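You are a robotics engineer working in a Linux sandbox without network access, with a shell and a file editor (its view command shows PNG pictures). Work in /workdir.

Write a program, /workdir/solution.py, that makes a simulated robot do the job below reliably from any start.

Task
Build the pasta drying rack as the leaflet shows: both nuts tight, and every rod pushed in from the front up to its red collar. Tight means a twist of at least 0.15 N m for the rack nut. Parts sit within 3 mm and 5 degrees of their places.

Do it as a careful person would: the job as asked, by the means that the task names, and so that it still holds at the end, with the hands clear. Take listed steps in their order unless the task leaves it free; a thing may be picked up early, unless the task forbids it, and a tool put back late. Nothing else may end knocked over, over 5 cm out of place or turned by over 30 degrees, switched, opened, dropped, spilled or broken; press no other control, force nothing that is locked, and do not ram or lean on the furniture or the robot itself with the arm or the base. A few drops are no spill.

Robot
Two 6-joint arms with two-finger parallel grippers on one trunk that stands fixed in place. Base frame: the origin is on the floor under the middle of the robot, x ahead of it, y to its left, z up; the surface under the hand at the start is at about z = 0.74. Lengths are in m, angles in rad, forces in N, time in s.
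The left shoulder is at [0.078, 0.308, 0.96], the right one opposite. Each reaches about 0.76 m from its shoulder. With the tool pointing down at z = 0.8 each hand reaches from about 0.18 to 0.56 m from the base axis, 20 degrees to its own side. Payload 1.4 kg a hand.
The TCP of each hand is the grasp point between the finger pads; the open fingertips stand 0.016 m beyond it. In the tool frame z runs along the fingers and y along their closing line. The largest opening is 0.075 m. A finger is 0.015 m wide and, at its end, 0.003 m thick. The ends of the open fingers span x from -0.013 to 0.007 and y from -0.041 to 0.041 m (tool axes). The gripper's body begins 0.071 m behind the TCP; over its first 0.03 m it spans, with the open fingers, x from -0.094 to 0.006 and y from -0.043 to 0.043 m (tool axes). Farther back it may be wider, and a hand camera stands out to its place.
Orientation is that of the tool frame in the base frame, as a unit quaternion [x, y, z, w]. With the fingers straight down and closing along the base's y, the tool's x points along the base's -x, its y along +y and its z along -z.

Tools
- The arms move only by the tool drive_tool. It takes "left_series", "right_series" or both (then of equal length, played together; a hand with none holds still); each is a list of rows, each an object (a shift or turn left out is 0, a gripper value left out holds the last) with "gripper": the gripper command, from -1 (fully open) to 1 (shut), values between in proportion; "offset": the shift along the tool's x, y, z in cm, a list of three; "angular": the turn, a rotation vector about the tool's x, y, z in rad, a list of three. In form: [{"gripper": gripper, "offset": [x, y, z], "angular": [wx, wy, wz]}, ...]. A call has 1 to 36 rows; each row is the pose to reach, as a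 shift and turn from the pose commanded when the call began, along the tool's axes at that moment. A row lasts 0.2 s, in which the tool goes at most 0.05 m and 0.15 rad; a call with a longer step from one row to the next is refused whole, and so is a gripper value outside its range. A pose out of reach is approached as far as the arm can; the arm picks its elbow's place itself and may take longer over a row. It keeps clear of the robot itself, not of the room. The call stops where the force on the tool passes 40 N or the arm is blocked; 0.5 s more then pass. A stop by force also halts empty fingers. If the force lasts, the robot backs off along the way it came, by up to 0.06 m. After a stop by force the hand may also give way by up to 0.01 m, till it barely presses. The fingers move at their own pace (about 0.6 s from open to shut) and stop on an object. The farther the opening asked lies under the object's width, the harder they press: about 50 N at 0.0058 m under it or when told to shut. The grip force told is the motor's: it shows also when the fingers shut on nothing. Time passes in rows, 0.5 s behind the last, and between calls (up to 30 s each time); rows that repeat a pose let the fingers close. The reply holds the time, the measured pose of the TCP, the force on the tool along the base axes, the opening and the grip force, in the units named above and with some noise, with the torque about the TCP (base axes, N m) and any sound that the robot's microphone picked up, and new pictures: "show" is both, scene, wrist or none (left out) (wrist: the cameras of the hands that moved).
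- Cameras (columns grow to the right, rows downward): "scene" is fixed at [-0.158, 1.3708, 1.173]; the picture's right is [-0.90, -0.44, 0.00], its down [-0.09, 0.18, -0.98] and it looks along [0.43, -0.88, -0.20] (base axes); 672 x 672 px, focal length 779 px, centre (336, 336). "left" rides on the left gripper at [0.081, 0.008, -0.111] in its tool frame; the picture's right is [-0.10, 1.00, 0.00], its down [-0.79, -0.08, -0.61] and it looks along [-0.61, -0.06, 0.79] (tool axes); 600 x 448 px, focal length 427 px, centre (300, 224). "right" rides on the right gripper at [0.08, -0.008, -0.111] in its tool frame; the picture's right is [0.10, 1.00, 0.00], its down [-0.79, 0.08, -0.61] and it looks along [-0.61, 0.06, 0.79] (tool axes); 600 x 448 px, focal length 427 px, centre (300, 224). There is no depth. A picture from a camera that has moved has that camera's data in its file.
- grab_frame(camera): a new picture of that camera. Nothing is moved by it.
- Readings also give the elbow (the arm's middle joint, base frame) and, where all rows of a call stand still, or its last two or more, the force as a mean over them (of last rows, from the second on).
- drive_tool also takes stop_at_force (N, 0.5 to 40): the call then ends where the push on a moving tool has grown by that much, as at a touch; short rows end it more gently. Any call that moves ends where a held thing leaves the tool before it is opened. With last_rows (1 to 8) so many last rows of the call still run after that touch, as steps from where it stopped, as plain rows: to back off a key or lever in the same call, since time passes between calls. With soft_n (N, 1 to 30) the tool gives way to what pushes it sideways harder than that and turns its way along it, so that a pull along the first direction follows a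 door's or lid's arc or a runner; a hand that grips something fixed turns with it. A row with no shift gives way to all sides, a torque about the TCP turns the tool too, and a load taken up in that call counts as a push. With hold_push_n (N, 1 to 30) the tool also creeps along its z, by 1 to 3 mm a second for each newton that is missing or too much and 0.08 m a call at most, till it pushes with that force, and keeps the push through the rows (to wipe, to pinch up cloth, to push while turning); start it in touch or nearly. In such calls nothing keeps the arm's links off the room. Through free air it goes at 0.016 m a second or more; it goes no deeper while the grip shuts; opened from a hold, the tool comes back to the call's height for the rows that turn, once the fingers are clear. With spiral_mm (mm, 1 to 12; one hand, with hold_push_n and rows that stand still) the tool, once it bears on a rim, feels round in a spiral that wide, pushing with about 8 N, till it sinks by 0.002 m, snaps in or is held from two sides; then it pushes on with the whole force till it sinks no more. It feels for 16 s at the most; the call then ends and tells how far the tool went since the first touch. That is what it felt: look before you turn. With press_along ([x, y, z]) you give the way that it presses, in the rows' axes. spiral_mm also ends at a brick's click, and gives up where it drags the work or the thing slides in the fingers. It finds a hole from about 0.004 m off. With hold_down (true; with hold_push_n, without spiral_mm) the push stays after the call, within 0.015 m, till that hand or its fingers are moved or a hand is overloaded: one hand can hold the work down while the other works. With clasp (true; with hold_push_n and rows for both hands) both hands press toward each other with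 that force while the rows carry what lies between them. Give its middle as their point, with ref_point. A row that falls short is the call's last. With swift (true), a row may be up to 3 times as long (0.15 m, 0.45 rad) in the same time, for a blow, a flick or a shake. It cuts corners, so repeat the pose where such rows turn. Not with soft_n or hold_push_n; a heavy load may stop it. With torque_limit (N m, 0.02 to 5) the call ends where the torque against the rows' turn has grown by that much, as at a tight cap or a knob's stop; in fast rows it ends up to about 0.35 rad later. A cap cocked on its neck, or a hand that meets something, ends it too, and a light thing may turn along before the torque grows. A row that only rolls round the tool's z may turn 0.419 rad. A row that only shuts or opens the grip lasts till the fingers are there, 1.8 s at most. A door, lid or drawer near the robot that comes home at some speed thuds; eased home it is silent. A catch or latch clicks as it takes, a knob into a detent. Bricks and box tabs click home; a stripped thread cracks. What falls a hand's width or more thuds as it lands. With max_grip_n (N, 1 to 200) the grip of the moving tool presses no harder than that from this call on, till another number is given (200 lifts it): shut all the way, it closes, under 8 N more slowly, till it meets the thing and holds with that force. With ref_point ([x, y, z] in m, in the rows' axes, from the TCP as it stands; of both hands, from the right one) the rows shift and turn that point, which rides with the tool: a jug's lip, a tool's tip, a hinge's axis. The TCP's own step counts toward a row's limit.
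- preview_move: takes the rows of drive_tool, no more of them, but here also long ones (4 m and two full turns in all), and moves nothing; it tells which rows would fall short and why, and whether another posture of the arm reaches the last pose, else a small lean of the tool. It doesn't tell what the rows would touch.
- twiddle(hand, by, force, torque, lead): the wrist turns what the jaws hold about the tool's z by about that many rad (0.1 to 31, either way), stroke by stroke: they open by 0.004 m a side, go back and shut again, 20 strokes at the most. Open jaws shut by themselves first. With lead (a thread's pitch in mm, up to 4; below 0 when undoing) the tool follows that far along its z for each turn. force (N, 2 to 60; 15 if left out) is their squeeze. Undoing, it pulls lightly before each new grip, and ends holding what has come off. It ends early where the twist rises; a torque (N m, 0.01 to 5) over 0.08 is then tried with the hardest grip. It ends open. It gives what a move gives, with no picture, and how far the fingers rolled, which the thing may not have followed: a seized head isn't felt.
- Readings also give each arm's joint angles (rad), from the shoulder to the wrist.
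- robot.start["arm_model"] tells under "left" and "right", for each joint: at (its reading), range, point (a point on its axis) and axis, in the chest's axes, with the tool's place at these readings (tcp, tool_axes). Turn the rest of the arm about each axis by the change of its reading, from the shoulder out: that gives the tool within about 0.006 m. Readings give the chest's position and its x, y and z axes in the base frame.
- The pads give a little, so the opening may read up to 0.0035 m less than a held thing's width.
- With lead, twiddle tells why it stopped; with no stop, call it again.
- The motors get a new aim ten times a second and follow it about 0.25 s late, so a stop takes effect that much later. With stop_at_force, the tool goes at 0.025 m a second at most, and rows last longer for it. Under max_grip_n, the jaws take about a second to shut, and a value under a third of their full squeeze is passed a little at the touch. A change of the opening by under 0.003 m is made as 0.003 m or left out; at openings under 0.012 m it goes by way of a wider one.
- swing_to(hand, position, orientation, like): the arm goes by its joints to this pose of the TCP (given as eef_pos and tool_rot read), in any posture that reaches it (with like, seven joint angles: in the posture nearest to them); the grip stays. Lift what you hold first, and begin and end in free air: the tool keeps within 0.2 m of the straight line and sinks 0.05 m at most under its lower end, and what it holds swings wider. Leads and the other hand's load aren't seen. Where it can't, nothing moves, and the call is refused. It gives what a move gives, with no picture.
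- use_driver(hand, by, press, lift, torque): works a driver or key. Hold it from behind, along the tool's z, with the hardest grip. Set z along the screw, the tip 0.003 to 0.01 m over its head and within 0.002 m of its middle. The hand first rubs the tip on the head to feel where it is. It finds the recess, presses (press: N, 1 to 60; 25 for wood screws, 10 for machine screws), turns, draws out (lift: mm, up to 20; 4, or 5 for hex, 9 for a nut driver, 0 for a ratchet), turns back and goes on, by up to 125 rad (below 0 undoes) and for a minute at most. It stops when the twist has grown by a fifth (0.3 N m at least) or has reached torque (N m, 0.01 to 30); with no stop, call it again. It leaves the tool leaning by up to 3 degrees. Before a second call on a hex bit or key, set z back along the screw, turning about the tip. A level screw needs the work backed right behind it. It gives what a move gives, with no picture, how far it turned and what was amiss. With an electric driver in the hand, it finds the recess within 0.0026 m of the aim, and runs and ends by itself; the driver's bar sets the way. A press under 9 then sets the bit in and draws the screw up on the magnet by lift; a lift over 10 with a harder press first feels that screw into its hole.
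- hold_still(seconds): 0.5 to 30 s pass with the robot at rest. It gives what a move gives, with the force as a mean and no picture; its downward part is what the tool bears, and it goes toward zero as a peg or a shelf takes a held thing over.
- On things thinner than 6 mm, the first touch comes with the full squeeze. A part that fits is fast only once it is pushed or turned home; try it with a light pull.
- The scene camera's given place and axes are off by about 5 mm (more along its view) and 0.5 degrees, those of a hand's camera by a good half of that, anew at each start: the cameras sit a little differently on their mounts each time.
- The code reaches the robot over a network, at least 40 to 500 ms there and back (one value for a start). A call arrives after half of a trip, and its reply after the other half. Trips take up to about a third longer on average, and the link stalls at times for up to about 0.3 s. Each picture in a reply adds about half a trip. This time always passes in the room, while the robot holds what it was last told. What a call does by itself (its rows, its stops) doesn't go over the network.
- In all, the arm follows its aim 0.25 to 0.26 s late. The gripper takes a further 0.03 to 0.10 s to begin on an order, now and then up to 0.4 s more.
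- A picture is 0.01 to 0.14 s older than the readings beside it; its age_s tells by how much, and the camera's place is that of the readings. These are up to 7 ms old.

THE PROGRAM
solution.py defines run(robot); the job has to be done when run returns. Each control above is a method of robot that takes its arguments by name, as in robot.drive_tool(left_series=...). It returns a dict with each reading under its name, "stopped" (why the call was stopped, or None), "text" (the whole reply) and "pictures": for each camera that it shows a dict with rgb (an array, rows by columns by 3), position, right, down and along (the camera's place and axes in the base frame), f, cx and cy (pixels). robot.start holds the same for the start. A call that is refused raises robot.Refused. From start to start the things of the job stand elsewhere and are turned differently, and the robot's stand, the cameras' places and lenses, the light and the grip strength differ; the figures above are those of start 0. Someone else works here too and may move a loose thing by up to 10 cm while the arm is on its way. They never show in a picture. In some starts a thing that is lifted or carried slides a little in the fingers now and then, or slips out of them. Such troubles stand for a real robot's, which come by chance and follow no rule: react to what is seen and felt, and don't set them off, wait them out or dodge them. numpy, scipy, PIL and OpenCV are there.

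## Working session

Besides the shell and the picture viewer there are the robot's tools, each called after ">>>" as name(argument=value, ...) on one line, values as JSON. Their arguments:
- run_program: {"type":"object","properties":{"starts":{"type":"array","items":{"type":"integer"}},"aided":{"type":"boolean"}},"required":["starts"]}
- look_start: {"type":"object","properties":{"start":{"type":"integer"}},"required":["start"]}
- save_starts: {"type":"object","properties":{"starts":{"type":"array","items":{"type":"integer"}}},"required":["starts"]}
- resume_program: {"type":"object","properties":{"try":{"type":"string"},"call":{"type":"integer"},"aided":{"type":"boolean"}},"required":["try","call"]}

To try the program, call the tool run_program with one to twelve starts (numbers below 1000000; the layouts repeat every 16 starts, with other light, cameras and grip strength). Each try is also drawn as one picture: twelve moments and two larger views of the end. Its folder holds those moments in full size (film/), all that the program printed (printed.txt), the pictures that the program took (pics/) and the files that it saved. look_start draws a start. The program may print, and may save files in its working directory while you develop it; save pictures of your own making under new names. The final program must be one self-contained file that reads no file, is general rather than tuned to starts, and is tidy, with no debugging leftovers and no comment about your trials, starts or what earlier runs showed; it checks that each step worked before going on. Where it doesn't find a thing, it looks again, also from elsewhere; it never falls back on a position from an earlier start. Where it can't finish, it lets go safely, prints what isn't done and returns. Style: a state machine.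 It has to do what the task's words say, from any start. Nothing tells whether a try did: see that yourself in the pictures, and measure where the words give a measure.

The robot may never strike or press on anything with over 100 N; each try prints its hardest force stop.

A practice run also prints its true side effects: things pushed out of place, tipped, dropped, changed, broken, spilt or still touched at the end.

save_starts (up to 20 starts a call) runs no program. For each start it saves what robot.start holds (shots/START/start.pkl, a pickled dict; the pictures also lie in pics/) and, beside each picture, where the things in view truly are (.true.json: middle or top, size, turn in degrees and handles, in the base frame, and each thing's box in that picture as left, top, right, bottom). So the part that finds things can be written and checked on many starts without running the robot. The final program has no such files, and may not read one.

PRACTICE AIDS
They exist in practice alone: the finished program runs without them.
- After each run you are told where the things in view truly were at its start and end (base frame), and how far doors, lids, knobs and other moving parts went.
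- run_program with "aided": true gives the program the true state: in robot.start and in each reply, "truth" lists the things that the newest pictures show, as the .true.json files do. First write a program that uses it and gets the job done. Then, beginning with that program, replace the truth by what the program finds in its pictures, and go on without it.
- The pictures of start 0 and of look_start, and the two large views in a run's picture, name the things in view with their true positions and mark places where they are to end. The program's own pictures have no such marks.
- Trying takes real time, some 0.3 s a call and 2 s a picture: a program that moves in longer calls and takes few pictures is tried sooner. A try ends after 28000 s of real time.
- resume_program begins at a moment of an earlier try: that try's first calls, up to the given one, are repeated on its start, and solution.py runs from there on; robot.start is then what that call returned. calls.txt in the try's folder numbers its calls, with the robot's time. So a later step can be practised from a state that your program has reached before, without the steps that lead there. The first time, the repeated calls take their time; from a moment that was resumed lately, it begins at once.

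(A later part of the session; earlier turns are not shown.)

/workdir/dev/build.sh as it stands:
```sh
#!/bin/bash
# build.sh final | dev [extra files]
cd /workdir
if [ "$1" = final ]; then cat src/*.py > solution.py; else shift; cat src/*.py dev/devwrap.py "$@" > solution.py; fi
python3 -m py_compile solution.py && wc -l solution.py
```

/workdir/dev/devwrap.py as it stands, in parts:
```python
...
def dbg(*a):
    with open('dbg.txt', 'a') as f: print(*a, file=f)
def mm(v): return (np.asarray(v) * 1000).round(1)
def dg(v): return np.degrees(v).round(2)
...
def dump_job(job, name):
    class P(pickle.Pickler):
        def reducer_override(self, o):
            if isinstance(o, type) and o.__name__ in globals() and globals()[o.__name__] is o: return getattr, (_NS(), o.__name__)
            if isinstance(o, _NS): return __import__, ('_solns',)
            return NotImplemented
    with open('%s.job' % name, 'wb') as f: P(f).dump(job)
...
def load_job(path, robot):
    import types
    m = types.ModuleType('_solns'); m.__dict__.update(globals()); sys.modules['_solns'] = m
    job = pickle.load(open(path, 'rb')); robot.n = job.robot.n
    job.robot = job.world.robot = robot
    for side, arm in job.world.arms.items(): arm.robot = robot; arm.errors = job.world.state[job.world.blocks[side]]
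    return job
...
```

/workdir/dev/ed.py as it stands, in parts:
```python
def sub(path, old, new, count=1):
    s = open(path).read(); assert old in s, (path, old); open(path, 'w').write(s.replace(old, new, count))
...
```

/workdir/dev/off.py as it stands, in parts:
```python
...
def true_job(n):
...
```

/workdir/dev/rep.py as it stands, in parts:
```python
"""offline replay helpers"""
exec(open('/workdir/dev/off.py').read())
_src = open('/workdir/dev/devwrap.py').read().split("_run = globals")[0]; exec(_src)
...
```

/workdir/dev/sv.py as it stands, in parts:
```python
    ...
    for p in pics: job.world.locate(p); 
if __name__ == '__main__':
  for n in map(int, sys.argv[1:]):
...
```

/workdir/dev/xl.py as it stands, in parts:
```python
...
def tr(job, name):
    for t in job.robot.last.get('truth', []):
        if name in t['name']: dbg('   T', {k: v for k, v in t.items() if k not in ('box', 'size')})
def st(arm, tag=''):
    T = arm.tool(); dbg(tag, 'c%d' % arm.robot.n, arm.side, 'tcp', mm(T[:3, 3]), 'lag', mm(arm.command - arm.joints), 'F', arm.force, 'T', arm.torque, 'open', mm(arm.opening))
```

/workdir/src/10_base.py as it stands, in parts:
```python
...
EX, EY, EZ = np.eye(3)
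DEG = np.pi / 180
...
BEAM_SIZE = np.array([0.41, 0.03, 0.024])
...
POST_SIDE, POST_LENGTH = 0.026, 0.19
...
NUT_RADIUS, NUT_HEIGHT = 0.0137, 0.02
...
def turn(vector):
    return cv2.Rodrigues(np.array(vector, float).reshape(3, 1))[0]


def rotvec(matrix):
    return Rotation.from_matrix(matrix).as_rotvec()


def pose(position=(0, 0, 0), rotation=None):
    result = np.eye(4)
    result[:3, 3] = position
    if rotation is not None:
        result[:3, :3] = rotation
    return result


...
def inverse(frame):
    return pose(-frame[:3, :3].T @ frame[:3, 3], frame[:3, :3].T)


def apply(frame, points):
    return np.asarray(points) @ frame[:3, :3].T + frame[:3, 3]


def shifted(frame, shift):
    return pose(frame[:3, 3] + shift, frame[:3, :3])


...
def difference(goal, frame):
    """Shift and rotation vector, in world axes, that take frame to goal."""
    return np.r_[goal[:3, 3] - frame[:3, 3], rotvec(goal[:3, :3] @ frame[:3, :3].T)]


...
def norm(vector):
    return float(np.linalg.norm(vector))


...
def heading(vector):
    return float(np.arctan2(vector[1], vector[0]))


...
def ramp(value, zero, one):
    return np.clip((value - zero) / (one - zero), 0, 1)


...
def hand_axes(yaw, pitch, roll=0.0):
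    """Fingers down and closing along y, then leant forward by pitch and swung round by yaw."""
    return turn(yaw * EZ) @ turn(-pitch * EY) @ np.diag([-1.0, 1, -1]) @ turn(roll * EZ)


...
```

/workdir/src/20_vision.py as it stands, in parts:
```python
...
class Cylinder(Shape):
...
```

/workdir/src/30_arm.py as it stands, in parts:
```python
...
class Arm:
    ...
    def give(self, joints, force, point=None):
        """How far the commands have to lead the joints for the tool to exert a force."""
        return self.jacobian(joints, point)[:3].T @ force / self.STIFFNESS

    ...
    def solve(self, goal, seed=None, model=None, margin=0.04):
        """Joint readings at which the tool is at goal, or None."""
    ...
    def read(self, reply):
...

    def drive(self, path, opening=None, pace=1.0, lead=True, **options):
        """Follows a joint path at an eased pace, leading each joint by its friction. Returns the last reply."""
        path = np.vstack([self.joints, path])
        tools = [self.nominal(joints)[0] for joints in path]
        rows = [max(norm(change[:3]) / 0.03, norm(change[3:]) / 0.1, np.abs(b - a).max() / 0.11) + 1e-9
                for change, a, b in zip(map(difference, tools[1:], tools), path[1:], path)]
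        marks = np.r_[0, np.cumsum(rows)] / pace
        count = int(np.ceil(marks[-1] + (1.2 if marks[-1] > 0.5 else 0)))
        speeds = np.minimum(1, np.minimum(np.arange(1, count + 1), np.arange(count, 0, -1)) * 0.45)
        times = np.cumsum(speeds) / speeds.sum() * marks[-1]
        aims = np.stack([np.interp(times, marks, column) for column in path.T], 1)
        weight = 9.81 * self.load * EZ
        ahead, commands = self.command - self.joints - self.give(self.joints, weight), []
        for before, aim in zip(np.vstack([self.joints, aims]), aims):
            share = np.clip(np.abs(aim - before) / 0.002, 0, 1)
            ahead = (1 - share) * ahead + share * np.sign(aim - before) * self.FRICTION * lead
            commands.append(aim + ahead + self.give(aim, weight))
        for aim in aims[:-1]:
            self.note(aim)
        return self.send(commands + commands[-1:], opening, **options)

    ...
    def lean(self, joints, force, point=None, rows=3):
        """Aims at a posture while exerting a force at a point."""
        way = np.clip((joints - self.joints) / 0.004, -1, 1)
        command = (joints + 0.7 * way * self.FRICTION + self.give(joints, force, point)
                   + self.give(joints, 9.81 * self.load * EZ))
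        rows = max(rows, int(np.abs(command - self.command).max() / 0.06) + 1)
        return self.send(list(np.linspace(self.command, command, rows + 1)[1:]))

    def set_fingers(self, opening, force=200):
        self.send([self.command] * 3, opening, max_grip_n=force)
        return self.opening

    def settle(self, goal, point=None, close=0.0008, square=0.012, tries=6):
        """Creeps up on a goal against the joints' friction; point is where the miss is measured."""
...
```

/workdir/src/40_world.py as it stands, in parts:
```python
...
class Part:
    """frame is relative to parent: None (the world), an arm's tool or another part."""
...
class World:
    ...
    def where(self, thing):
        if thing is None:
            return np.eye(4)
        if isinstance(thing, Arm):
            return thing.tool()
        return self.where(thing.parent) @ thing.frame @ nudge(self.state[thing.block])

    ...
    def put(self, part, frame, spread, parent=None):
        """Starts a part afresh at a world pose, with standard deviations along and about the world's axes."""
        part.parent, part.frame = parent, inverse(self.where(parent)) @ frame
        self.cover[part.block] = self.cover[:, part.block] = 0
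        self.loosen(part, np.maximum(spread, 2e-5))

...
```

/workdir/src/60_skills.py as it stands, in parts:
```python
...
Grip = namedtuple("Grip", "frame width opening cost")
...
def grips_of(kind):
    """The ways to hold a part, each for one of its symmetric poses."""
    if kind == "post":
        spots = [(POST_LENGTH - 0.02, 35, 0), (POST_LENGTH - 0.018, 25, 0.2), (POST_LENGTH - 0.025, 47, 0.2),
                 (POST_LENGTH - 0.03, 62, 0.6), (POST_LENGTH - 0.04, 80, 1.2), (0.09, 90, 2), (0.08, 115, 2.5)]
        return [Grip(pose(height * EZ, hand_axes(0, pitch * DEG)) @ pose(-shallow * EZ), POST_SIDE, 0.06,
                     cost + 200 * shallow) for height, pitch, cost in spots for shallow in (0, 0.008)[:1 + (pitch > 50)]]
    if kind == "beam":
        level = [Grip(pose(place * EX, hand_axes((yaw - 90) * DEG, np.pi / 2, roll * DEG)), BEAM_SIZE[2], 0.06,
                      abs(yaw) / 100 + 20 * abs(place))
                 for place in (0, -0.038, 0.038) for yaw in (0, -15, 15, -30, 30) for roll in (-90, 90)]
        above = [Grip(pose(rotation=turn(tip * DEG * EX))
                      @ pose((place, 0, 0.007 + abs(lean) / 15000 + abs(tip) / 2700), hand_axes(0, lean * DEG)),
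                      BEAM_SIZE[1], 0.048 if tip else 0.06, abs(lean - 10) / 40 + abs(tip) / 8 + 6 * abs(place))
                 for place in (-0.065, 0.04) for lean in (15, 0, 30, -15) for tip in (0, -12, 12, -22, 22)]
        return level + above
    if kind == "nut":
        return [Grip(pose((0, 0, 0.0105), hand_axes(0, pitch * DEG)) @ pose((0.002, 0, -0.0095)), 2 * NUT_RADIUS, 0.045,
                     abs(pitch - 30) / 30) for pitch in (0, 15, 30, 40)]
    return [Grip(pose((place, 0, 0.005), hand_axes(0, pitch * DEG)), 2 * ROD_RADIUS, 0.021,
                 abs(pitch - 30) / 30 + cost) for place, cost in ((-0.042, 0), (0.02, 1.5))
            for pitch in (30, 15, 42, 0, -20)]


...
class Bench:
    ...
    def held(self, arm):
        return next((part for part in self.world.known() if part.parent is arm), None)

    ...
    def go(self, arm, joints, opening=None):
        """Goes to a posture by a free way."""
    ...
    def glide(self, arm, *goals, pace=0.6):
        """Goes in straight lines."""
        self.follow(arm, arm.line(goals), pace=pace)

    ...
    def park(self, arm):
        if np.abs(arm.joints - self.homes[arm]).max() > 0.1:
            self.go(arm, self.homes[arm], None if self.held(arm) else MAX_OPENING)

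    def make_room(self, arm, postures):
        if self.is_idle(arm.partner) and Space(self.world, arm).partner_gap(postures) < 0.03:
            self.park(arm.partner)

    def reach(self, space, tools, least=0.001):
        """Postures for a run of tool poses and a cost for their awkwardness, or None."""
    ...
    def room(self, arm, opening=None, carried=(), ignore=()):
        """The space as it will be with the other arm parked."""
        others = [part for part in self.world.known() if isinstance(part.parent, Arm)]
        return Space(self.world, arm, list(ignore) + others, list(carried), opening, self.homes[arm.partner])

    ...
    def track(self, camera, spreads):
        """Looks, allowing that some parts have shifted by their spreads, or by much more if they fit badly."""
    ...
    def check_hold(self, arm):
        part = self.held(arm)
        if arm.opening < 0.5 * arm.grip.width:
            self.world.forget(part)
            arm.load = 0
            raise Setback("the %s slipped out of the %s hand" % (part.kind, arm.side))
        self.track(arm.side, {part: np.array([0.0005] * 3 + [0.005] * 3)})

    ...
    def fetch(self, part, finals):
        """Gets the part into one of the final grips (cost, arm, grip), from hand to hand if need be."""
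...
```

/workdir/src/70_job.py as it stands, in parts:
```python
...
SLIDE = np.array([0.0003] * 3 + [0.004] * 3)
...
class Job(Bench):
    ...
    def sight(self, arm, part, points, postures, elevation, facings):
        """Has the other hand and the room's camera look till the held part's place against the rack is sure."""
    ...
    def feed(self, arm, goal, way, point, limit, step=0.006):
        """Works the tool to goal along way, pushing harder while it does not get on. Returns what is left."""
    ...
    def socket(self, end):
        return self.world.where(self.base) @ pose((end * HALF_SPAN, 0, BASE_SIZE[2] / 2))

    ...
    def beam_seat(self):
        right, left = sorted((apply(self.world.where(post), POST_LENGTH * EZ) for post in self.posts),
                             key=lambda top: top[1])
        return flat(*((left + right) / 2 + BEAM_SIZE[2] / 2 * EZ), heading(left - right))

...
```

```bash
cd /workdir; cat dev/off.py dev/ed.py; sed -n '/^class Fingers/,$p' src/20_vision.py
```

```text
"""offline helpers: exec the sources, build a Job with true part poses for a saved start"""
import glob, json, pickle, sys
for f in sorted(glob.glob('/workdir/src/*.py')): exec(compile(open(f).read(), f, 'exec'))
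np.set_printoptions(precision=4, suppress=True, linewidth=170)
def dbg(*a): pass
def mm(v): return (np.asarray(v) * 1000).round(1)
def dg(v): return np.degrees(v).round(1)
class Fake:
    def __init__(s, n): s.start = pickle.load(open('/workdir/shots/%d/start.pkl' % n, 'rb'))
def truth(n):
    out = []
    for c in ('scene', 'left', 'right'):
        for t in json.load(open('/workdir/shots/%d/pics/000_%s.true.json' % (n, c)))['things']:
            if not any(u['name'] == t['name'] and u['centre'] == t['centre'] for u in out): out.append(t)
    return out
def true_job(n):
    job = Job(Fake(n)); w = job.world; z = np.zeros(6)
    for t in truth(n):
        c, yaw = t['centre'], t['yaw'] * DEG
        k = {'rack base': 'base', 'rack beam': 'beam', 'rack post': 'post', 'rack nut': 'nut', 'drying rod': 'rod', 'post rest': 'rest'}.get(t['name'])
        if not k: continue
        p = next(p for p in w.all(k) if p.frame is None)
        if k in ('base', 'beam', 'rest'): yaw = np.pi / 2 + wrap(yaw - np.pi / 2, np.pi)
        if k == 'rod': yaw = wrap(yaw + np.pi / 2, np.pi)
        w.put(p, flat(c[0], c[1], {'post': 0.766, 'nut': 0.74}.get(k, c[2]), yaw), z)
    return job
def sub(path, old, new, count=1):
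    s = open(path).read(); assert old in s, (path, old); open(path, 'w').write(s.replace(old, new, count))
def between(path, a, b, new):
    s = open(path).read(); i = s.index(a); j = s.index(b, i) if b else len(s); open(path, 'w').write(s[:i] + new + s[j:])
class Fingers(Shape):
    """The outline of the fully open fingers, in the tool's axes, as the hand's own camera sees it."""
    EDGES = np.array([((-0.0657, 0.0429, -0.035), (-0.0302, 0.0404, 0.003)),
                      ((0.0006, 0.0441, 0.0169), (0.0002, 0.0481, -0.0036)),
                      ((0.0002, 0.0481, -0.0036), (0.0011, 0.0608, -0.0364))])

    def outline(self, eye):
        return [(np.linspace(*edge * [1, sign, 1], 16)[2:-2], np.tile((edge[1] - edge[0]) * [1, sign, 1], (12, 1)),
                 np.tile(out * sign * EY, (12, 1))) for sign in (-1, 1) for edge, out in zip(self.EDGES, (-1, 1, 1))]


def shapes_of(kind):
    """Base, beam, rest and rod have their origin in the middle and their length along x; a post has it
    at its shoulder and a nut at its foot, with z up."""
    lengthwise = turn(np.pi / 2 * EY)
    if kind == "base":
        return [Box("brown", BASE_SIZE, bevel=0.001, glossy=True),
                Opening("brown", SOCKET, pose(BASE_SIZE[2] / 2 * EZ), (-HALF_SPAN, HALF_SPAN), square=True)]
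    if kind == "beam":
        shapes = [Box("wood", BEAM_SIZE)]
        for quarter in range(4):
            places, width, depth = (HOLES, HOLE_WIDTH, BEAM_SIZE[1]) if quarter % 2 else (
                (-HALF_SPAN, HALF_SPAN), BORE_WIDTH, BEAM_SIZE[2])
            face = pose(rotation=turn(quarter * np.pi / 2 * EX)) @ pose((depth / 2 - CHAMFER) * EZ)
            shapes.append(Opening("wood", width, face, places))
        return shapes
    if kind == "fingers":
        return [Fingers("dark", np.eye(4))]
    if kind == "rest":
        return [Box("dark", REST_SIZE)]
    if kind == "post":
        return [Box("wood", (POST_SIDE, POST_SIDE, POST_LENGTH), (0, 0, POST_LENGTH / 2), 0.002, 0.005),
                Box("wood", (TENON_SIDE, TENON_SIDE, TENON_LENGTH), (0, 0, -TENON_LENGTH / 2), 0.0015, 0.003),
                Cylinder(None, STUD_RADIUS, POST_LENGTH, POST_LENGTH + STUD_LENGTH)]
    if kind == "nut":
        return [Cylinder("green", NUT_RADIUS, 0.0053, 0.017), Cylinder("green", 0.0097, 0, 0.004),
                Cylinder(None, 0.008, 0.017, NUT_HEIGHT)]
    return [Cylinder("wood", ROD_RADIUS, -ROD_HALF, ROD_HALF, lengthwise, 0.001),
            Cylinder("red", COLLAR_RADIUS, COLLAR_BACK, COLLAR_FRONT, lengthwise)]


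ROBOT_STAND = [Box(None, (0.26, 0.9, 0.08), (0.035, 0, 0.82)), Box(None, (0.09, 0.09, 0.8), (-0.05, 0, 1.25))]
STAND_CLOUD = np.vstack([apply(solid.frame, solid.cloud()) for solid in ROBOT_STAND])
```

```bash
cd /workdir; cat > dev/pl3.py <<'EOF'
exec(open('/workdir/dev/off.py').read())
def built(n):
    job = true_job(n); w = job.world; z = np.zeros(6)
    for post, end in zip(job.posts, (1, -1)): w.put(post, job.socket(end), z, job.base)
    w.put(job.beam, job.beam_seat(), z, job.base)
    return job
if __name__ == '__main__':
  for n in range(16):
    job = built(n)
    for post in job.posts:
        seat = pose(apply(job.world.where(post), (POST_LENGTH + BEAM_SIZE[2]) * EZ))
        for arm in job.arms:
            if arm.sign * (seat[1, 3] - job.base.frame[1,3]) < 0 and abs(seat[1,3]) > 0.1: continue
            line = '%2d %-5s (%.2f %.2f) ' % (n, arm.side, *seat[:2, 3])
            space = job.room(arm, 0.036, ignore=job.nuts)
            for pitch in (0, 12, 25, 38):
                g = pose((0, 0, 0.012), hand_axes(0, pitch * DEG)) @ pose((0.002, 0, -0.0095))
                s = ''
                for yaw in heading(seat[:3, 3] - arm.points[0]) + np.arange(90, -91, -15) * DEG:
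                    tool = seat @ pose(rotation=turn(yaw * EZ)) @ g
                    f = job.reach(space, [tool, shifted(tool, 0.025 * EZ)], -0.003)
                    s += '.' if not f else str(min(9, int(f[1] * 3)))
                line += ' %d:%s' % (pitch, s)
            print(line)
EOF
python3 dev/pl3.py
```

```text
 0 left  (0.38 0.17)  0:............. 12:..211000112.. 25:.20000000002. 38:.20000000001.
 0 right (0.38 -0.20)  0:............. 12:..110000011.. 25:.20000000002. 38:.10000000001.
 1 left  (0.38 0.28)  0:............. 12:.21100000112. 25:.10000000001. 38:.10000000001.
 1 left  (0.38 -0.09)  0:............. 12:............. 25:............. 38:...2000001...
 1 right (0.38 -0.09)  0:............. 12:...2111112... 25:..000000000.. 38:.20000000002.
 2 left  (0.45 0.23)  0:............. 12:....21112.... 25:..100000001.. 38:..000000000..
 2 right (0.44 -0.14)  0:............. 12:............. 25:..100000001.. 38:..000000000..
 3 left  (0.47 0.22)  0:............. 12:............. 25:..100000001.. 38:..000000000..
 3 right (0.48 -0.15)  0:............. 12:............. 25:...0000000... 38:..000000000..
 4 left  (0.45 0.21)  0:............. 12:....22122.... 25:..100000001.. 38:..000000000..
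 4 right (0.49 -0.16)  0:............. 12:............. 25:...0000000... 38:..000000000..
 5 left  (0.37 0.33)  0:............. 12:.21100000112. 25:.10000000001. 38:.10000000001.
 5 left  (0.37 -0.05)  0:............. 12:............. 25:...3000003... 38:..100000000..
 5 right (0.37 -0.05)  0:............. 12:....21112.... 25:..100000001.. 38:..000000000..
 6 left  (0.40 0.22)  0:............. 12:..211000112.. 25:.20000000002. 38:.20000000001.
 6 right (0.39 -0.15)  0:............. 12:..211000112.. 25:.20000000002. 38:.20000000002.
 7 left  (0.41 0.13)  0:............. 12:....11111.... 25:..100000001.. 38:..000000000..
 7 right (0.34 -0.24)  0:............. 12:.21100000112. 25:.10000000001. 38:.20000000002.
 8 left  (0.38 0.19)  0:............. 12:..110000011.. 25:.20000000002. 38:.10000000001.
 8 right (0.40 -0.18)  0:............. 12:..211101112.. 25:..000000000.. 38:.20000000002.
 9 left  (0.43 0.34)  0:............. 12:...1111111... 25:..000000000.. 38:.20000000002.
 9 left  (0.45 -0.03)  0:............. 12:............. 25:............. 38:...3000002...
 9 right (0.45 -0.03)  0:............. 12:............. 25:....21012.... 38:..200000003..
10 left  (0.47 0.22)  0:............. 12:............. 25:..100000001.. 38:..000000000..
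10 right (0.48 -0.16)  0:............. 12:............. 25:...0000000... 38:..000000000..
11 left  (0.46 0.19)  0:............. 12:............. 25:..100000001.. 38:..000000000..
11 right (0.48 -0.18)  0:............. 12:............. 25:..200000002.. 38:..000000000..
12 left  (0.38 0.31)  0:............. 12:.21100000112. 25:.10000000001. 38:.10000000001.
12 left  (0.39 -0.06)  0:............. 12:............. 25:....52225.... 38:..500000005..
12 right (0.39 -0.06)  0:............. 12:....22122.... 25:..100000001.. 38:..000000000..
13 left  (0.36 0.19)  0:............. 12:.21100000112. 25:.10000000001. 38:.10000000001.
13 right (0.38 -0.18)  0:............. 12:..110000011.. 25:.20000000002. 38:.10000000001.
14 left  (0.50 0.35)  0:............. 12:............. 25:...0000000... 38:..000000000..
14 left  (0.49 -0.02)  0:............. 12:............. 25:............. 38:....20002....
14 right (0.49 -0.02)  0:............. 12:............. 25:............. 38:...2000003...
15 left  (0.50 0.17)  0:............. 12:............. 25:...3000003... 38:..000000000..
15 right (0.51 -0.20)  0:............. 12:............. 25:...3000003... 38:..000000000..
```

```bash
cd /workdir; cat > /tmp/e.py <<'EOF'
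exec(open('/workdir/dev/ed.py').read())
sub('src/60_skills.py', '''        return [Grip(pose((0, 0, 0.0105), hand_axes(0, pitch * DEG)) @ pose((0.002, 0, -0.0095)), 2 * NUT_RADIUS, 0.045,
                     abs(pitch - 30) / 30) for pitch in (0, 15, 30, 40)]''',
'''        return [Grip(pose((0, 0, 0.012), hand_axes(0, pitch * DEG)) @ pose((0.002, 0, -0.0095)), 2 * NUT_RADIUS, 0.045,
                     abs(pitch - 22) / 30) for pitch in (0, 12, 25, 32, 38)]''')
sub('src/30_arm.py', "def drive(self, path, opening=None, pace=1.0, lead=True, **options):", "def drive(self, path, opening=None, pace=1.0, push=0.0, **options):")
sub('src/30_arm.py', '''        """Follows a joint path at an eased pace, leading each joint by its friction. Returns the last reply."""''',
 '''        """Follows a joint path at an eased pace, leading each joint by its friction and exerting a push."""''')
sub('src/30_arm.py', "        weight = 9.81 * self.load * EZ\n", "        weight = 9.81 * self.load * EZ + push\n")
sub('src/30_arm.py', " * self.FRICTION * lead\n", " * self.FRICTION\n")
sub('src/30_arm.py', "ahead, commands = self.command - self.joints - self.give(self.joints, weight), []", "ahead, commands = np.clip(self.command - self.joints - self.give(self.joints, weight), -self.FRICTION, self.FRICTION), []")
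EOF
python3 /tmp/e.py
cat > dev/x7.py <<'EOF'

def stroke_of(self, arm, grip, seat):
    space = self.room(arm, grip.opening, ignore=self.nuts)
    yaws = heading(seat[:3, 3] - arm.points[0]) + np.arange(60, -61, -15) * DEG
    tools = [seat @ pose(rotation=turn(yaw * EZ)) @ grip.frame for yaw in yaws]
    found = [self.reach(space, [tool, shifted(tool, 0.025 * EZ)], -0.003) for tool in tools]
    costs = [entry[1] if entry else np.inf for entry in found]
    return min((max(costs[first:first + count + 1]) + 4 / count, yaws[first], count * 15 * DEG)
               for count in (2, 4, 6, 8) for first in range(len(yaws) - count))

def dev_main(robot):
    self = job = load_job('/workdir/runs/012_start0/c167.job', robot); world = self.world
    post = max(self.posts, key=lambda p: world.where(p)[1, 3])
    def seat(): return pose(apply(world.where(post), (POST_LENGTH + BEAM_SIZE[2]) * EZ))
    for arm in self.arms: self.park(arm)
    nut = min(self.nuts, key=lambda n: norm(world.where(n)[:3, 3] - seat()[:3, 3]))
    finals = [(grip.cost + stroke_of(self, arm, grip, seat())[0], arm, grip) for arm in self.arms for grip in grips_of('nut')]
    arm = self.fetch(nut, [f for f in finals if f[0] < 100])
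    _, yaw, span = stroke_of(self, arm, arm.grip, seat()); dbg('stroke', dg(yaw), dg(span), 'inhand', mm(nut.frame[:3, 3]), dg(rotvec(nut.frame[:3,:3] @ arm.grip.frame[:3,:3])))
    def goal(h, turned=0): return seat() @ pose(h * EZ, turn((yaw - turned) * EZ)) @ inverse(nut.frame)
    def miss(): return world.where(nut)[:3, 3] - seat()[:3, 3]
    postures = [arm.solve(goal(h)) for h in (0, 0.03)]
    self.make_room(arm, postures); self.go(arm, postures[1]); self.check_hold(arm); arm.engaged = True
    tip = seat()[:3, 3] + 0.018 * EZ
    self.sight(arm, nut, [tip], postures, 10, [-EY * arm.sign, -EX, -EY * arm.sign + EX])
    tr(self, 'nut')
    for _ in range(3):
        self.glide(arm, goal(0.016), pace=0.3)
        arm.settle(goal(0.016), tip)
        self.track(arm.partner.side, {nut: SLIDE / 2})
        dbg('nut miss', mm(miss())); tr(self, 'nut')
        if norm(miss()[:2]) < 0.001: break
    dump_job(job, 'c%d' % robot.n)
    left = self.feed(arm, goal(0), -EZ, tip, 5, 0.004)
    self.track(arm.partner.side, {nut: SLIDE}); dbg('left', mm(left), mm(miss())); tr(self, 'nut'); st(arm)
    dump_job(job, 'c%d' % robot.n)
    h = left
    arm.drive(arm.line([goal(h, a) for a in np.linspace(0, span, 13)[1:]]), pace=0.6, push=-3 * EZ)
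    self.track(arm.partner.side, {nut: SLIDE}); dbg('turned', mm(miss())); tr(self, 'nut'); st(arm)
    dump_job(job, 'c%d' % robot.n)
    arm.lean(arm.joints, 3 * EZ); st(arm, 'pull'); self.track(arm.partner.side, {nut: SLIDE}); tr(self, 'nut')
EOF
dev/build.sh dev dev/hooks.py dev/xl.py dev/x7.py
```

```text
1813 solution.py
```

>>> resume_program(try="012_start0", call=167, aided=true)

```text
start 0: the program ran to its end; ended at 441 s after 37 calls; force stops 0; side effects: rack knob0 is still touched; picture: runs/013_start0/film.png
truly, at the start (base frame, m): rack base middle [0.381, -0.014, 0.754], turned 89.0 degrees; rack post middle [0.501, 0.163, 0.87], turned -69.0 degrees; rack post middle [0.567, -0.005, 0.87], turned -69.0 degrees; rack beam middle [0.259, 0.018, 0.752], turned -95.0 degrees; drying rod middle [0.492, 0.373, 0.759], turned -105.0 degrees; drying rod middle [0.483, 0.339, 0.759], turned -105.0 degrees; drying rod middle [0.475, 0.308, 0.759], turned -105.0 degrees; drying rod middle [0.466, 0.276, 0.759], turned -105.0 degrees; drying rod middle [0.433, -0.31, 0.759], turned -105.0 degrees; drying rod middle [0.425, -0.342, 0.759], turned -105.0 degrees; drying rod middle [0.416, -0.374, 0.759], turned -105.0 degrees; drying rod middle [0.407, -0.406, 0.759], turned -105.0 degrees; drying rod middle [0.398, -0.439, 0.759], turned -105.0 degrees; rack nut middle [0.253, 0.316, 0.75], turned -93.0 degrees; rod cradle middle [0.479, 0.324, 0.75], turned -105.0 degrees; rod cradle middle [0.416, -0.374, 0.75], turned -105.0 degrees
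truly, at the end (base frame, m): rack base middle [0.381, -0.014, 0.754], turned 89.0 degrees; rack post middle [0.383, 0.172, 0.872], turned -92.0 degrees; rack post middle [0.379, -0.2, 0.872], turned -1.0 degrees; rack beam middle [0.381, -0.014, 0.97], turned -91.0 degrees; drying rod middle [0.492, 0.373, 0.759], turned -105.0 degrees; drying rod middle [0.483, 0.339, 0.759], turned -105.0 degrees; drying rod middle [0.475, 0.308, 0.759], turned -105.0 degrees; drying rod middle [0.466, 0.276, 0.759], turned -105.0 degrees; drying rod middle [0.433, -0.31, 0.759], turned -105.0 degrees; drying rod middle [0.425, -0.342, 0.759], turned -105.0 degrees; drying rod middle [0.416, -0.374, 0.759], turned -105.0 degrees; drying rod middle [0.407, -0.406, 0.759], turned -105.0 degrees; drying rod middle [0.398, -0.439, 0.759], turned -105.0 degrees; rack nut middle [0.383, 0.172, 0.998], turned -80.0 degrees; post rest middle [0.534, 0.079, 0.753], turned -69.0 degrees; rod cradle middle [0.479, 0.324, 0.75], turned -105.0 degrees
```

```bash
cd /workdir; cut -c1-220 runs/013_start0/dbg.txt; ls runs/013_start0/fit runs/013_start0/pics | head -60 | tr '\n' ' '
```

```text
fetch nut left cost 2.70 [-5.8  0.  19.8]
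  pic 1 c170 left jump [-0.3  0.6 -0.8] [-0.03  0.12  0.25] 0.2s base:8/8 rest:38/39 nut:15/27 rod:12/12,20/23
confirm nut 15 27
  pic 2 c172 left jump [-0.2 -0.  -0.1] [-0.02  0.06  0.03] 0.1s base:7/7 rest:28/28 nut:12/27 rod:19/19
confirm nut 12 27
grasp nut left width 26.4 miss [-0.5  0.7  0.1]
  pic 3 c178 left jump [-0.  -0.1 -0. ] [-0.01  0.02 -0.  ] 0.3s base:12/12 rest:58/59 post:21/25 nut:11/17 rod:10/10,22/22
stroke 23.84 90.0 inhand [ 4.   0.2 20.5] [ 0.15  0.21 -0.09]
  pic 4 c180 left jump [0.2 0.2 0.1] [ 0.01 -0.03  0.01] 0.3s beam:28/37 post:3/3 nut:11/17 rod:60/63,26/26,66/69,8/10
  pic 5 c181 scene jump [ 0.  -0.1 -0.1] [-0. -0. -0.] 0.3s base:55/58 beam:97/126 rest:56/56 post:76/86,69/84 nut:0/1 rod:40/72,26/48,41/53,66/97,22/53,62/97,22/49,72/97,49/96
doubts [1.9]
  pic 6 c183 right jump [-0.2  0.3  0.3] [ 0.07 -0.02  0.07] 0.1s beam:50/51 nut:9/18
  pic 7 c184 right jump [0. 0. 0.] [ 0.01 -0.01  0.01] 0.1s beam:50/51 nut:7/16
doubts [1.3]
  pic 8 c186 right jump [ 0.1 -0.1 -0. ] [-0.02 -0.01 -0.02] 0.6s beam:25/43 nut:10/14
doubts [1.3]
  pic 9 c188 right jump [0.1 0.1 0.2] [ 0.05 -0.04  0.02] 0.2s beam:45/49 nut:6/16
  pic 10 c189 right jump [0. 0. 0.] [ 0.01 -0.01  0.  ] 0.1s beam:46/49 nut:6/16
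   T {'name': 'rack nut', 'centre': [0.384, 0.172, 1.021], 'yaw': 10.0, 'tilt': 0, 'foot_top_z': [1.011, 1.031]}
  pic 11 c192 right jump [ 0. -0.  0.] [ 0.01 -0.01 -0.  ] 0.1s beam:44/49 nut:5/14
nut miss [ 0.1 -0.5 15.5]
   T {'name': 'rack nut', 'centre': [0.384, 0.172, 1.006], 'yaw': 10.0, 'tilt': 1, 'foot_top_z': [0.996, 1.017]}
   feed left 15.5 force 0.0 [1.9 0.1 0.1]
   feed left 11.8 force 0.0 [ 0.6 -1.1  0.9]
   feed left 9.0 force 0.0 [ 2.6 -1.8  1.5]
   feed left 6.8 force 0.0 [ 4.8 -2.3  4.2]
   feed left 6.4 force 0.0 [ 4.1 -2.3  7.1]
   feed left 6.4 force 2.5 [ 5.2 -2.5  9.8]
   feed left 6.4 force 5.0 [ 2.5 -3.  10.4]
  pic 12 c200 right jump [-0.1  0.   0. ] [0.01 0.01 0.01] 0.1s beam:44/47 nut:5/14
left 6.2 [-0.7 -0.   6.3]
   T {'name': 'rack nut', 'centre': [0.383, 0.172, 0.998], 'yaw': 10.0, 'tilt': 0, 'foot_top_z': [0.988, 1.008]}
 c200 left tcp [ 382.5  170.4 1008.2] lag [ -0.   43.1  41.9  18.4 -18.4   0.9] F [ 0.2  0.1 11.1] T [-0.07  0.    0.01] open 26.1
  pic 13 c202 right jump [-0. -0.  0.] [0.   0.01 0.  ] 0.1s beam:47/47 nut:4/12
turned [0.1 0.3 6.1]
   T {'name': 'rack nut', 'centre': [0.383, 0.172, 0.998], 'yaw': -80.0, 'tilt': 0, 'foot_top_z': [0.988, 1.008]}
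 c202 left tcp [ 385.3  177.7 1008.1] lag [ -3.1  21.    2.3  20.9  -3.8 -14.4] F [-2.4 -0.6  1.9] T [-0.01  0.    0.1 ] open 26.1
pull c203 left tcp [ 385.3  177.4 1008.6] lag [  0.8 -11.5 -11.8 -12.7  -3.5  -0.2] F [-0.2  0.  -2.9] T [ 0.02  0.02 -0.04] open 26.1
  pic 14 c204 right jump [ 0. -0.  0.] [-0.   -0.   -0.01] 0.1s beam:48/48 nut:2/13
   T {'name': 'rack nut', 'centre': [0.383, 0.172, 0.998], 'yaw': -80.0, 'tilt': 0, 'foot_top_z': [0.988, 1.008]}
real s 48 calls 204
runs/013_start0/fit: 001.jpg 002.jpg 003.jpg 004.jpg 005.jpg 006.jpg 007.jpg 008.jpg 009.jpg 010.jpg 011.jpg 012.jpg 013.jpg 014.jpg  runs/013_start0/pics: 198_scene.json 198_scene.png 201_left.json 201_left.png 204_left.json 204_left.png 210_left.json 210_left.png 212_left.json 212_left.png 213_scene.json 213_scene.png 215_right.json 215_right.png 216_right.json 216_right.png 218_right.json 218_right.png 220_right.json 220_right.png 221_right.json 221_right.png 224_right.json 224_right.png 233_right.json 233_right.png 235_right.json 235_right.png 237_right.json 237_right.png 
```

```bash
cd /workdir; python3 - <<'EOF'
import cv2, numpy as np
fs=['002','003','006','008','011','014']; ps=['204_left','210_left','215_right','218_right','224_right','237_right']
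rows=[[],[]]
for f,p in zip(fs,ps):
    a=cv2.imread('runs/013_start0/fit/%s.jpg'%f); b=cv2.imread('runs/013_start0/pics/%s.png'%p)
    g=b[...,1].astype(int)-np.maximum(b[...,0],b[...,2]); m=(g>12).astype(np.uint8)
    n,l,s,c=cv2.connectedComponentsWithStats(m); i=1+np.argmax(s[1:,4]); x,y=c[i].astype(int)
    for r,im in zip(rows,(a,b)):
        im=cv2.copyMakeBorder(im,60,60,60,60,cv2.BORDER_CONSTANT); r.append(cv2.resize(im[y+10:y+110,x+10:x+110],None,fx=3,fy=3,interpolation=cv2.INTER_CUBIC))
cv2.imwrite('/tmp/m.png',np.vstack([np.hstack(r) for r in rows]))
EOF
```

```text
(no output)
```

View /tmp/m.png

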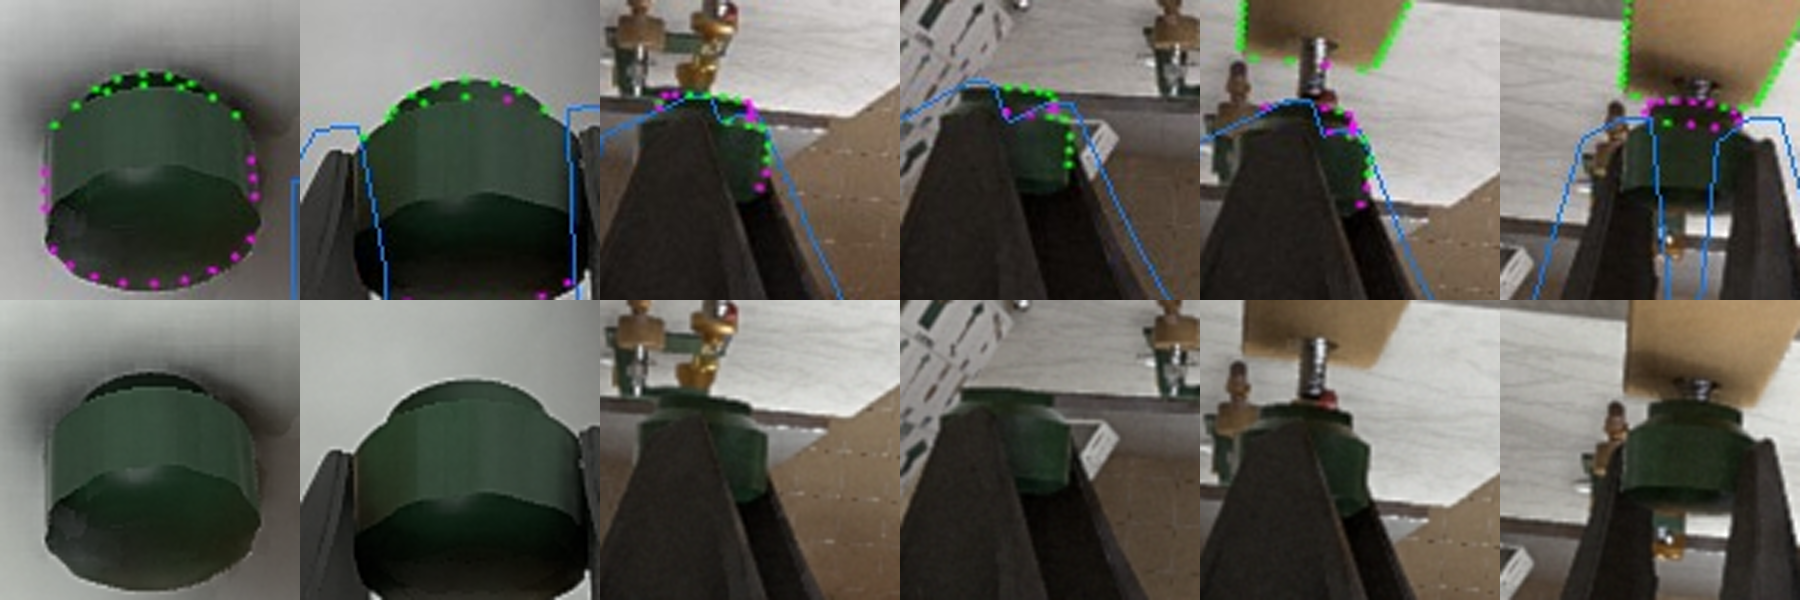

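```bash
cd /workdir; sed -n '1,/^class Fingers/p' src/20_vision.py
```

```text
# ---------------------------------------------------------------- pictures and outlines

def likeness(colours, kind):
    """How well white-balanced colours fit a material, from 0 to 1."""
    red, green, blue = (colours[..., i] + 3 for i in range(3))
    warm, yellow = np.log(red / green), np.log(green / blue)
    if kind == "wood":
        return ramp(yellow, 0.15, 0.3) * ramp(warm, 0.05, 0.12) * ramp(warm - yellow, 0.15, 0.0)
    if kind == "brown":
        return (ramp(warm, 0.05, 0.18) * ramp(warm - yellow, -0.12, 0.0) * ramp(red, 190, 150)
                * ramp(warm - yellow, 0.8, 0.6))
    if kind == "red":
        return ramp(warm, 0.5, 0.75) * ramp(warm - yellow, 0.35, 0.55)
    if kind == "green":
        return ramp(warm, -0.15, -0.35) * ramp(yellow, -0.05, 0.05)
    return ramp(np.abs(warm), 0.2, 0.1) * ramp(np.abs(yellow), 0.25, 0.15) * ramp(green, 115, 85)


def camera_pose(data):
    axes = Rotation.from_matrix(np.array([data["right"], data["down"], data["along"]]).T)
    return pose(data["position"], axes.as_matrix())


class Picture:
    def __init__(self, camera, data, cast=1.0):
        self.camera = camera
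        self.focal = data["f"]
        self.centre = np.array([data["cx"], data["cy"]]) - 0.5
        self.told = self.frame = camera_pose(data)
        self.posture = None
        self.image = (np.asarray(data["rgb"]) / cast).astype(np.float32)
        self.depth = np.zeros(self.image.shape[:2], np.float32)

    def colour_cast(self):
        """The tint of the white table top."""
        grid = np.mgrid[0.22:0.6:0.004, -0.5:0.5:0.004, TABLE:TABLE + 1].T[0]
        colours = self.sample(self.project(apply(inverse(self.frame), grid)), self.image).reshape(-1, 3)
        top = colours.max(1)
        grey = colours[(colours.min(1) > 0.75 * top) & (top > 90) & (top < 252)]
        if len(grey) < 100:
            return 1.0
        grey = grey[grey[:, 2] >= np.percentile(grey[:, 2], 60)]
        return np.median(grey / grey.mean(1, keepdims=True), 0)

    def project(self, points):
        """Pixels of points that are given in the camera's axes."""
        return self.centre + self.focal * points[..., :2] / np.maximum(points[..., 2:], 1e-3)

    def sample(self, pixels, layer):
        return cv2.remap(layer, pixels.astype(np.float32), None, cv2.INTER_LINEAR)

    def is_free(self, pixels, depths):
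        """Whether what lies at these pixels and depths is in the picture and not behind the robot."""
        column, row = (np.clip(pixels[..., i].round().astype(int), 0, self.depth.shape[1 - i] - 1) for i in range(2))
        return (self.depth[row, column] > depths) & (depths > 0.03)

    def mask_out(self, hulls):
        """Notes for each pixel how near the robot comes in it."""
        self.depth[:] = 0
        self.depth[2:-2, 2:-2] = 10
        for points in hulls:
            points = apply(inverse(self.frame), points)
            front, back = points[points[:, 2] > 0.02], points[points[:, 2] <= 0.02]
            if len(front):
                share = (front[:, None, 2:] - 0.02) / (front[:, None, 2:] - back[:, 2:])
                cut = (front[:, None] + share * (back - front[:, None])).reshape(-1, 3)
                outline = cv2.convexHull(self.project(np.vstack([front, cut])).round().astype(np.int32))
                covered = cv2.fillConvexPoly(np.zeros(self.depth.shape, np.uint8), outline, 1) > 0
                self.depth[covered] = np.minimum(self.depth[covered], points[:, 2].min())
        self.depth = cv2.erode(self.depth, np.ones((7, 7), np.uint8))

    def find_edges(self, pixels, depths, normals, shape, reach):
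        """Offsets and scores of the best edges of a material along each normal."""
        along = np.arange(-reach - 4, reach + 4.01, 0.5)
        line = pixels[:, None] + along[:, None] * normals[:, None]
        tangents = normals[:, None, ::-1] * [1, -1]
        colours = sum(self.sample(line + k * tangents, self.image) for k in (-1.5, 0, 1.5)) / 3
        colours = cv2.GaussianBlur(colours, (5, 1), 1.0)
        slope = np.linalg.norm(colours[:, 9:-7] - colours[:, 7:-9], axis=2)
        alike = likeness(colours, shape.kind)
        score = ramp(slope / (colours[:, 8:-8].mean(2) + 20), 0.02, 0.2) ** 0.5
        score *= (alike[:, 1:-15] + alike[:, 3:-13]) / 2
        if shape.outer:
            score *= 1 - 0.45 * (alike[:, 15:-1] + alike[:, 13:-3])
        else:
            score *= colours[:, 4:-12].mean(2) > colours[:, 12:-4].mean(2)
        peak = np.zeros(slope.shape, bool)
        peak[:, 1:-1] = (slope[:, 1:-1] >= slope[:, :-2]) & (slope[:, 1:-1] > slope[:, 2:])
        peak &= slope >= 0.6 * cv2.dilate(slope, np.ones((1, 11), np.uint8))
        peak &= self.is_free(line[:, 8:-8], depths[:, None])
        fine = np.zeros_like(slope)
        bend = np.minimum(slope[:, :-2] - 2 * slope[:, 1:-1] + slope[:, 2:], -1e-6)
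        fine[:, 1:-1] = 0.25 * (slope[:, :-2] - slope[:, 2:]) / bend
        best = np.argsort(-score * peak, 1)[:, :4]
        return (np.take_along_axis(along[8:-8] + fine * peak, best, 1),
                np.take_along_axis(score * peak, best, 1))


class Shape:
    """A piece of a part. outline(eye) gives edge points, their directions and outward directions."""
    outer = True
    half = None

    def __init__(self, kind, frame):
        self.kind, self.frame = kind, frame

    def hides(self, eye, points):
        rays = points - eye + 1e-12
        near, far = (-self.half - eye) / rays, (self.half - eye) / rays
        enter, leave = np.minimum(near, far).max(1), np.maximum(near, far).min(1)
        return (enter < leave) & (leave > 0) & (enter < 1 - 0.002 / np.linalg.norm(rays, axis=1))

    def distance(self, points):
        excess = np.abs(points) - self.half
        return np.linalg.norm(np.maximum(excess, 0), axis=1) + np.minimum(excess.max(1), 0)

    def cloud(self):
        ticks = [np.linspace(-h, h, int(2 * h / 0.012) + 2) for h in self.half]
        points = np.array(list(itertools.product(*ticks)))
        return points[(np.abs(np.abs(points) - self.half) < 1e-9).sum(1) >= 2]


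class Box(Shape):
    """The sides of a glossy box mirror the table, so only the edges of its top count."""

    def __init__(self, kind, size, centre=(0, 0, 0), bevel=0.0015, spacing=0.007, glossy=False):
        super().__init__(kind, pose(centre))
        self.half, self.bevel, self.spacing, self.glossy = np.array(size) / 2, bevel, spacing, glossy

    def outline(self, eye):
        pieces = []
        for k, a, b in itertools.product(range(3), (-1, 1), (-1, 1)):
            i, j = (k + 1) % 3, (k + 2) % 3
            along, out = np.eye(3)[k], a * np.eye(3)[i] + b * np.eye(3)[j]
            middle = out * (self.half - self.bevel)
            facing = (out * eye - self.half)[[i, j]] / norm(eye - middle)
            if facing.min() > 0 or facing.max() < 0.12 or (self.glossy and out[2] <= 0):
                continue
            normal = unit(cross(along, middle - eye))
            normal *= np.sign(normal @ out)
            count = max(4, int(2 * self.half[k] / self.spacing))
            steps = np.linspace(-1, 1, count)[:, None] * (self.half[k] - 0.003)
            pieces.append((middle + self.bevel * normal + steps * along,
                           np.tile(along, (count, 1)), np.tile(normal, (count, 1))))
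        return pieces


class Cylinder(Shape):
    def __init__(self, kind, radius, low, high, axes=None, bevel=0.0):
        super().__init__(kind, pose(rotation=axes) @ pose((0, 0, (low + high) / 2)))
        self.radius, self.bevel = radius, bevel
        self.half = np.array([0.9 * radius, 0.9 * radius, (high - low) / 2])

    def outline(self, eye):
        toward, half = heading(eye), self.half[2]
        wide = np.arccos(min(1, self.radius / (np.hypot(*eye[:2]) + 1e-9)))
        count = max(3, int(half / 0.0035))
        heights = np.linspace(-1, 1, count)[:, None] * (half - min(0.003, half / 2))
        pieces = []
        for angle in (toward - wide, toward + wide):
            out = np.tile([np.cos(angle), np.sin(angle), 0], (count, 1))
            pieces.append((out * self.radius + heights * EZ, np.tile(EZ, (count, 1)), out))
        for end in (-1, 1):
            facing = end * eye[2] > half
            angles = toward + (np.linspace(wide + 0.4, 2 * np.pi - wide - 0.4, 9) if facing
                               else np.linspace(-wide, wide, 7) * 0.7)
            out = np.stack([np.cos(angles), np.sin(angles), 0 * angles], 1)
            pieces.append((out * (self.radius - self.bevel) + end * half * EZ, cross(EZ, out), out + end * EZ))
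        return pieces


class Opening(Shape):
    """The rims of a row of holes, square or round, along x in a face whose normal is the frame's z."""
    outer = False

    def __init__(self, kind, width, frame, places, square=False):
        super().__init__(kind, frame)
        angles = np.repeat(np.arange(4), 5) * np.pi / 2 if square else np.arange(8) * np.pi / 4
        self.out = np.stack([np.cos(angles), np.sin(angles), 0 * angles], 1)
        self.rim = self.out * width / 2
        if square:
            self.rim += np.tile(np.linspace(-0.32, 0.32, 5), 4)[:, None] * width * cross(EZ, self.out)
        self.middles, self.width = np.outer(places, EX), width
        self.steepest = 0.3 if square else 0.62

    def outline(self, eye):
        return [(middle + self.rim, cross(EZ, self.out), -self.out) for middle in self.middles
                if unit(eye - middle)[2] > self.steepest and norm(eye - middle) < 45 * self.width]


class Fingers(Shape):
```

```bash
cd /workdir; tail -3 runs/013_start0/calls.txt | cut -c1-150; cat > /tmp/e.py <<'EOF'
exec(open('/workdir/dev/ed.py').read())
sub('src/20_vision.py', '''    return ramp(np.abs(warm), 0.2, 0.1)''', '''    if kind == "greenish":
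        return ramp(warm, 0.06, -0.15) * ramp(green, 150, 110)
    return ramp(np.abs(warm), 0.2, 0.1)''')
sub('src/20_vision.py', '''[Cylinder("green", NUT_RADIUS, 0.0053, 0.017), Cylinder("green", 0.0097, 0, 0.004),''', '''[Cylinder("greenish", NUT_RADIUS, 0.0053, 0.017), Cylinder("greenish", 0.0097, 0, 0.004),''')
sub('dev/devwrap.py', "    return job\n", "    for p in job.world.parts: q = Part(p.kind, p.block); p.shapes, p.solids, p.cloud = q.shapes, q.solids, q.cloud\n    return job\n")
EOF
python3 /tmp/e.py
sed -n '1,10p' dev/x7.py > dev/x8.py; cat >> dev/x8.py <<'EOF'
def dev_main(robot):
    self = job = load_job('/workdir/runs/013_start0/c202.job', robot); world = self.world
    post = max(self.posts, key=lambda p: world.where(p)[1, 3])
    def seat(): return pose(apply(world.where(post), (POST_LENGTH + BEAM_SIZE[2]) * EZ))
    arm = self.arms[0]; nut = self.held(arm)
    _, yaw, span = stroke_of(self, arm, arm.grip, seat())
    world.put(nut, world.where(nut), [0.0003] * 3 + [0.005] * 3, post); arm.load = 0
    h = 0.006
    def goal(turned): return seat() @ pose(h * EZ, turn((yaw - turned) * EZ)) @ arm.grip.frame
    angles = np.linspace(0, span, 13)
    for k in range(20):
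        arm.set_fingers(0.036)
        arm.drive(arm.line([goal(a) for a in angles[::-1][1:]]), pace=1)
        d0 = difference(arm.tool(), goal(0))
        w = arm.set_fingers(0, 12)
        d1 = difference(arm.tool(), goal(0))
        r = arm.drive(arm.line([goal(a) for a in angles[1:]]), pace=0.8, push=-1.5 * EZ, torque_limit=0.25)
        d2 = difference(arm.tool(), goal(span))
        dbg(k, 'c%d' % robot.n, 't', r['clock'], 'w', mm(w), mm(arm.opening), r['left_finger_force'], 'miss', mm(d0[:3]), mm(d1[:3]), mm(d2[:3]), dg(d2[3:]), 'F', arm.force, 'T', arm.torque)
        self.track(arm.partner.side, {nut: [0, 0, 0.0005, 0, 0, 0]}); tr(self, 'nut')
        h = world.where(nut)[2, 3] - seat()[2, 3]; dbg('  h', mm(h))
        dump_job(job, 'c%d' % robot.n)
        if r['stopped'] or abs(d2[5]) > 0.06: break
EOF
dev/build.sh dev dev/hooks.py dev/xl.py dev/x8.py
```

```text
202 438.4 s grab_frame
203 440.3 s drive_tool
204 440.5 s grab_frame
1808 solution.py
```

>>> resume_program(try="013_start0", call=202, aided=true)

```text
start 0: the program ran to its end; ended at 744 s after 100 calls; force stops 0; side effects: rack knob0 is still touched; picture: runs/014_start0/film.png
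truly, at the start (base frame, m): rack base middle [0.381, -0.014, 0.754], turned 89.0 degrees; rack post middle [0.501, 0.163, 0.87], turned -69.0 degrees; rack post middle [0.567, -0.005, 0.87], turned -69.0 degrees; rack beam middle [0.259, 0.018, 0.752], turned -95.0 degrees; drying rod middle [0.492, 0.373, 0.759], turned -105.0 degrees; drying rod middle [0.483, 0.339, 0.759], turned -105.0 degrees; drying rod middle [0.475, 0.308, 0.759], turned -105.0 degrees; drying rod middle [0.466, 0.276, 0.759], turned -105.0 degrees; drying rod middle [0.433, -0.31, 0.759], turned -105.0 degrees; drying rod middle [0.425, -0.342, 0.759], turned -105.0 degrees; drying rod middle [0.416, -0.374, 0.759], turned -105.0 degrees; drying rod middle [0.407, -0.406, 0.759], turned -105.0 degrees; drying rod middle [0.398, -0.439, 0.759], turned -105.0 degrees; rack nut middle [0.253, 0.316, 0.75], turned -93.0 degrees; rod cradle middle [0.479, 0.324, 0.75], turned -105.0 degrees; rod cradle middle [0.416, -0.374, 0.75], turned -105.0 degrees
truly, at the end (base frame, m): rack base middle [0.381, -0.014, 0.754], turned 89.0 degrees; rack post middle [0.383, 0.173, 0.872], turned -93.0 degrees; rack post middle [0.379, -0.2, 0.872], turned -1.0 degrees; rack beam middle [0.381, -0.014, 0.97], turned -91.0 degrees; drying rod middle [0.492, 0.373, 0.759], turned -105.0 degrees; drying rod middle [0.483, 0.339, 0.759], turned -105.0 degrees; drying rod middle [0.475, 0.308, 0.759], turned -105.0 degrees; drying rod middle [0.466, 0.276, 0.759], turned -105.0 degrees; drying rod middle [0.433, -0.31, 0.759], turned -105.0 degrees; drying rod middle [0.425, -0.342, 0.759], turned -105.0 degrees; drying rod middle [0.416, -0.374, 0.759], turned -105.0 degrees; drying rod middle [0.407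, -0.406, 0.759], turned -105.0 degrees; drying rod middle [0.398, -0.439, 0.759], turned -105.0 degrees; rack nut middle [0.383, 0.173, 0.993], turned -77.0 degrees; post rest middle [0.534, 0.079, 0.753], turned -69.0 degrees; rod cradle middle [0.479, 0.324, 0.75], turned -105.0 degrees
```

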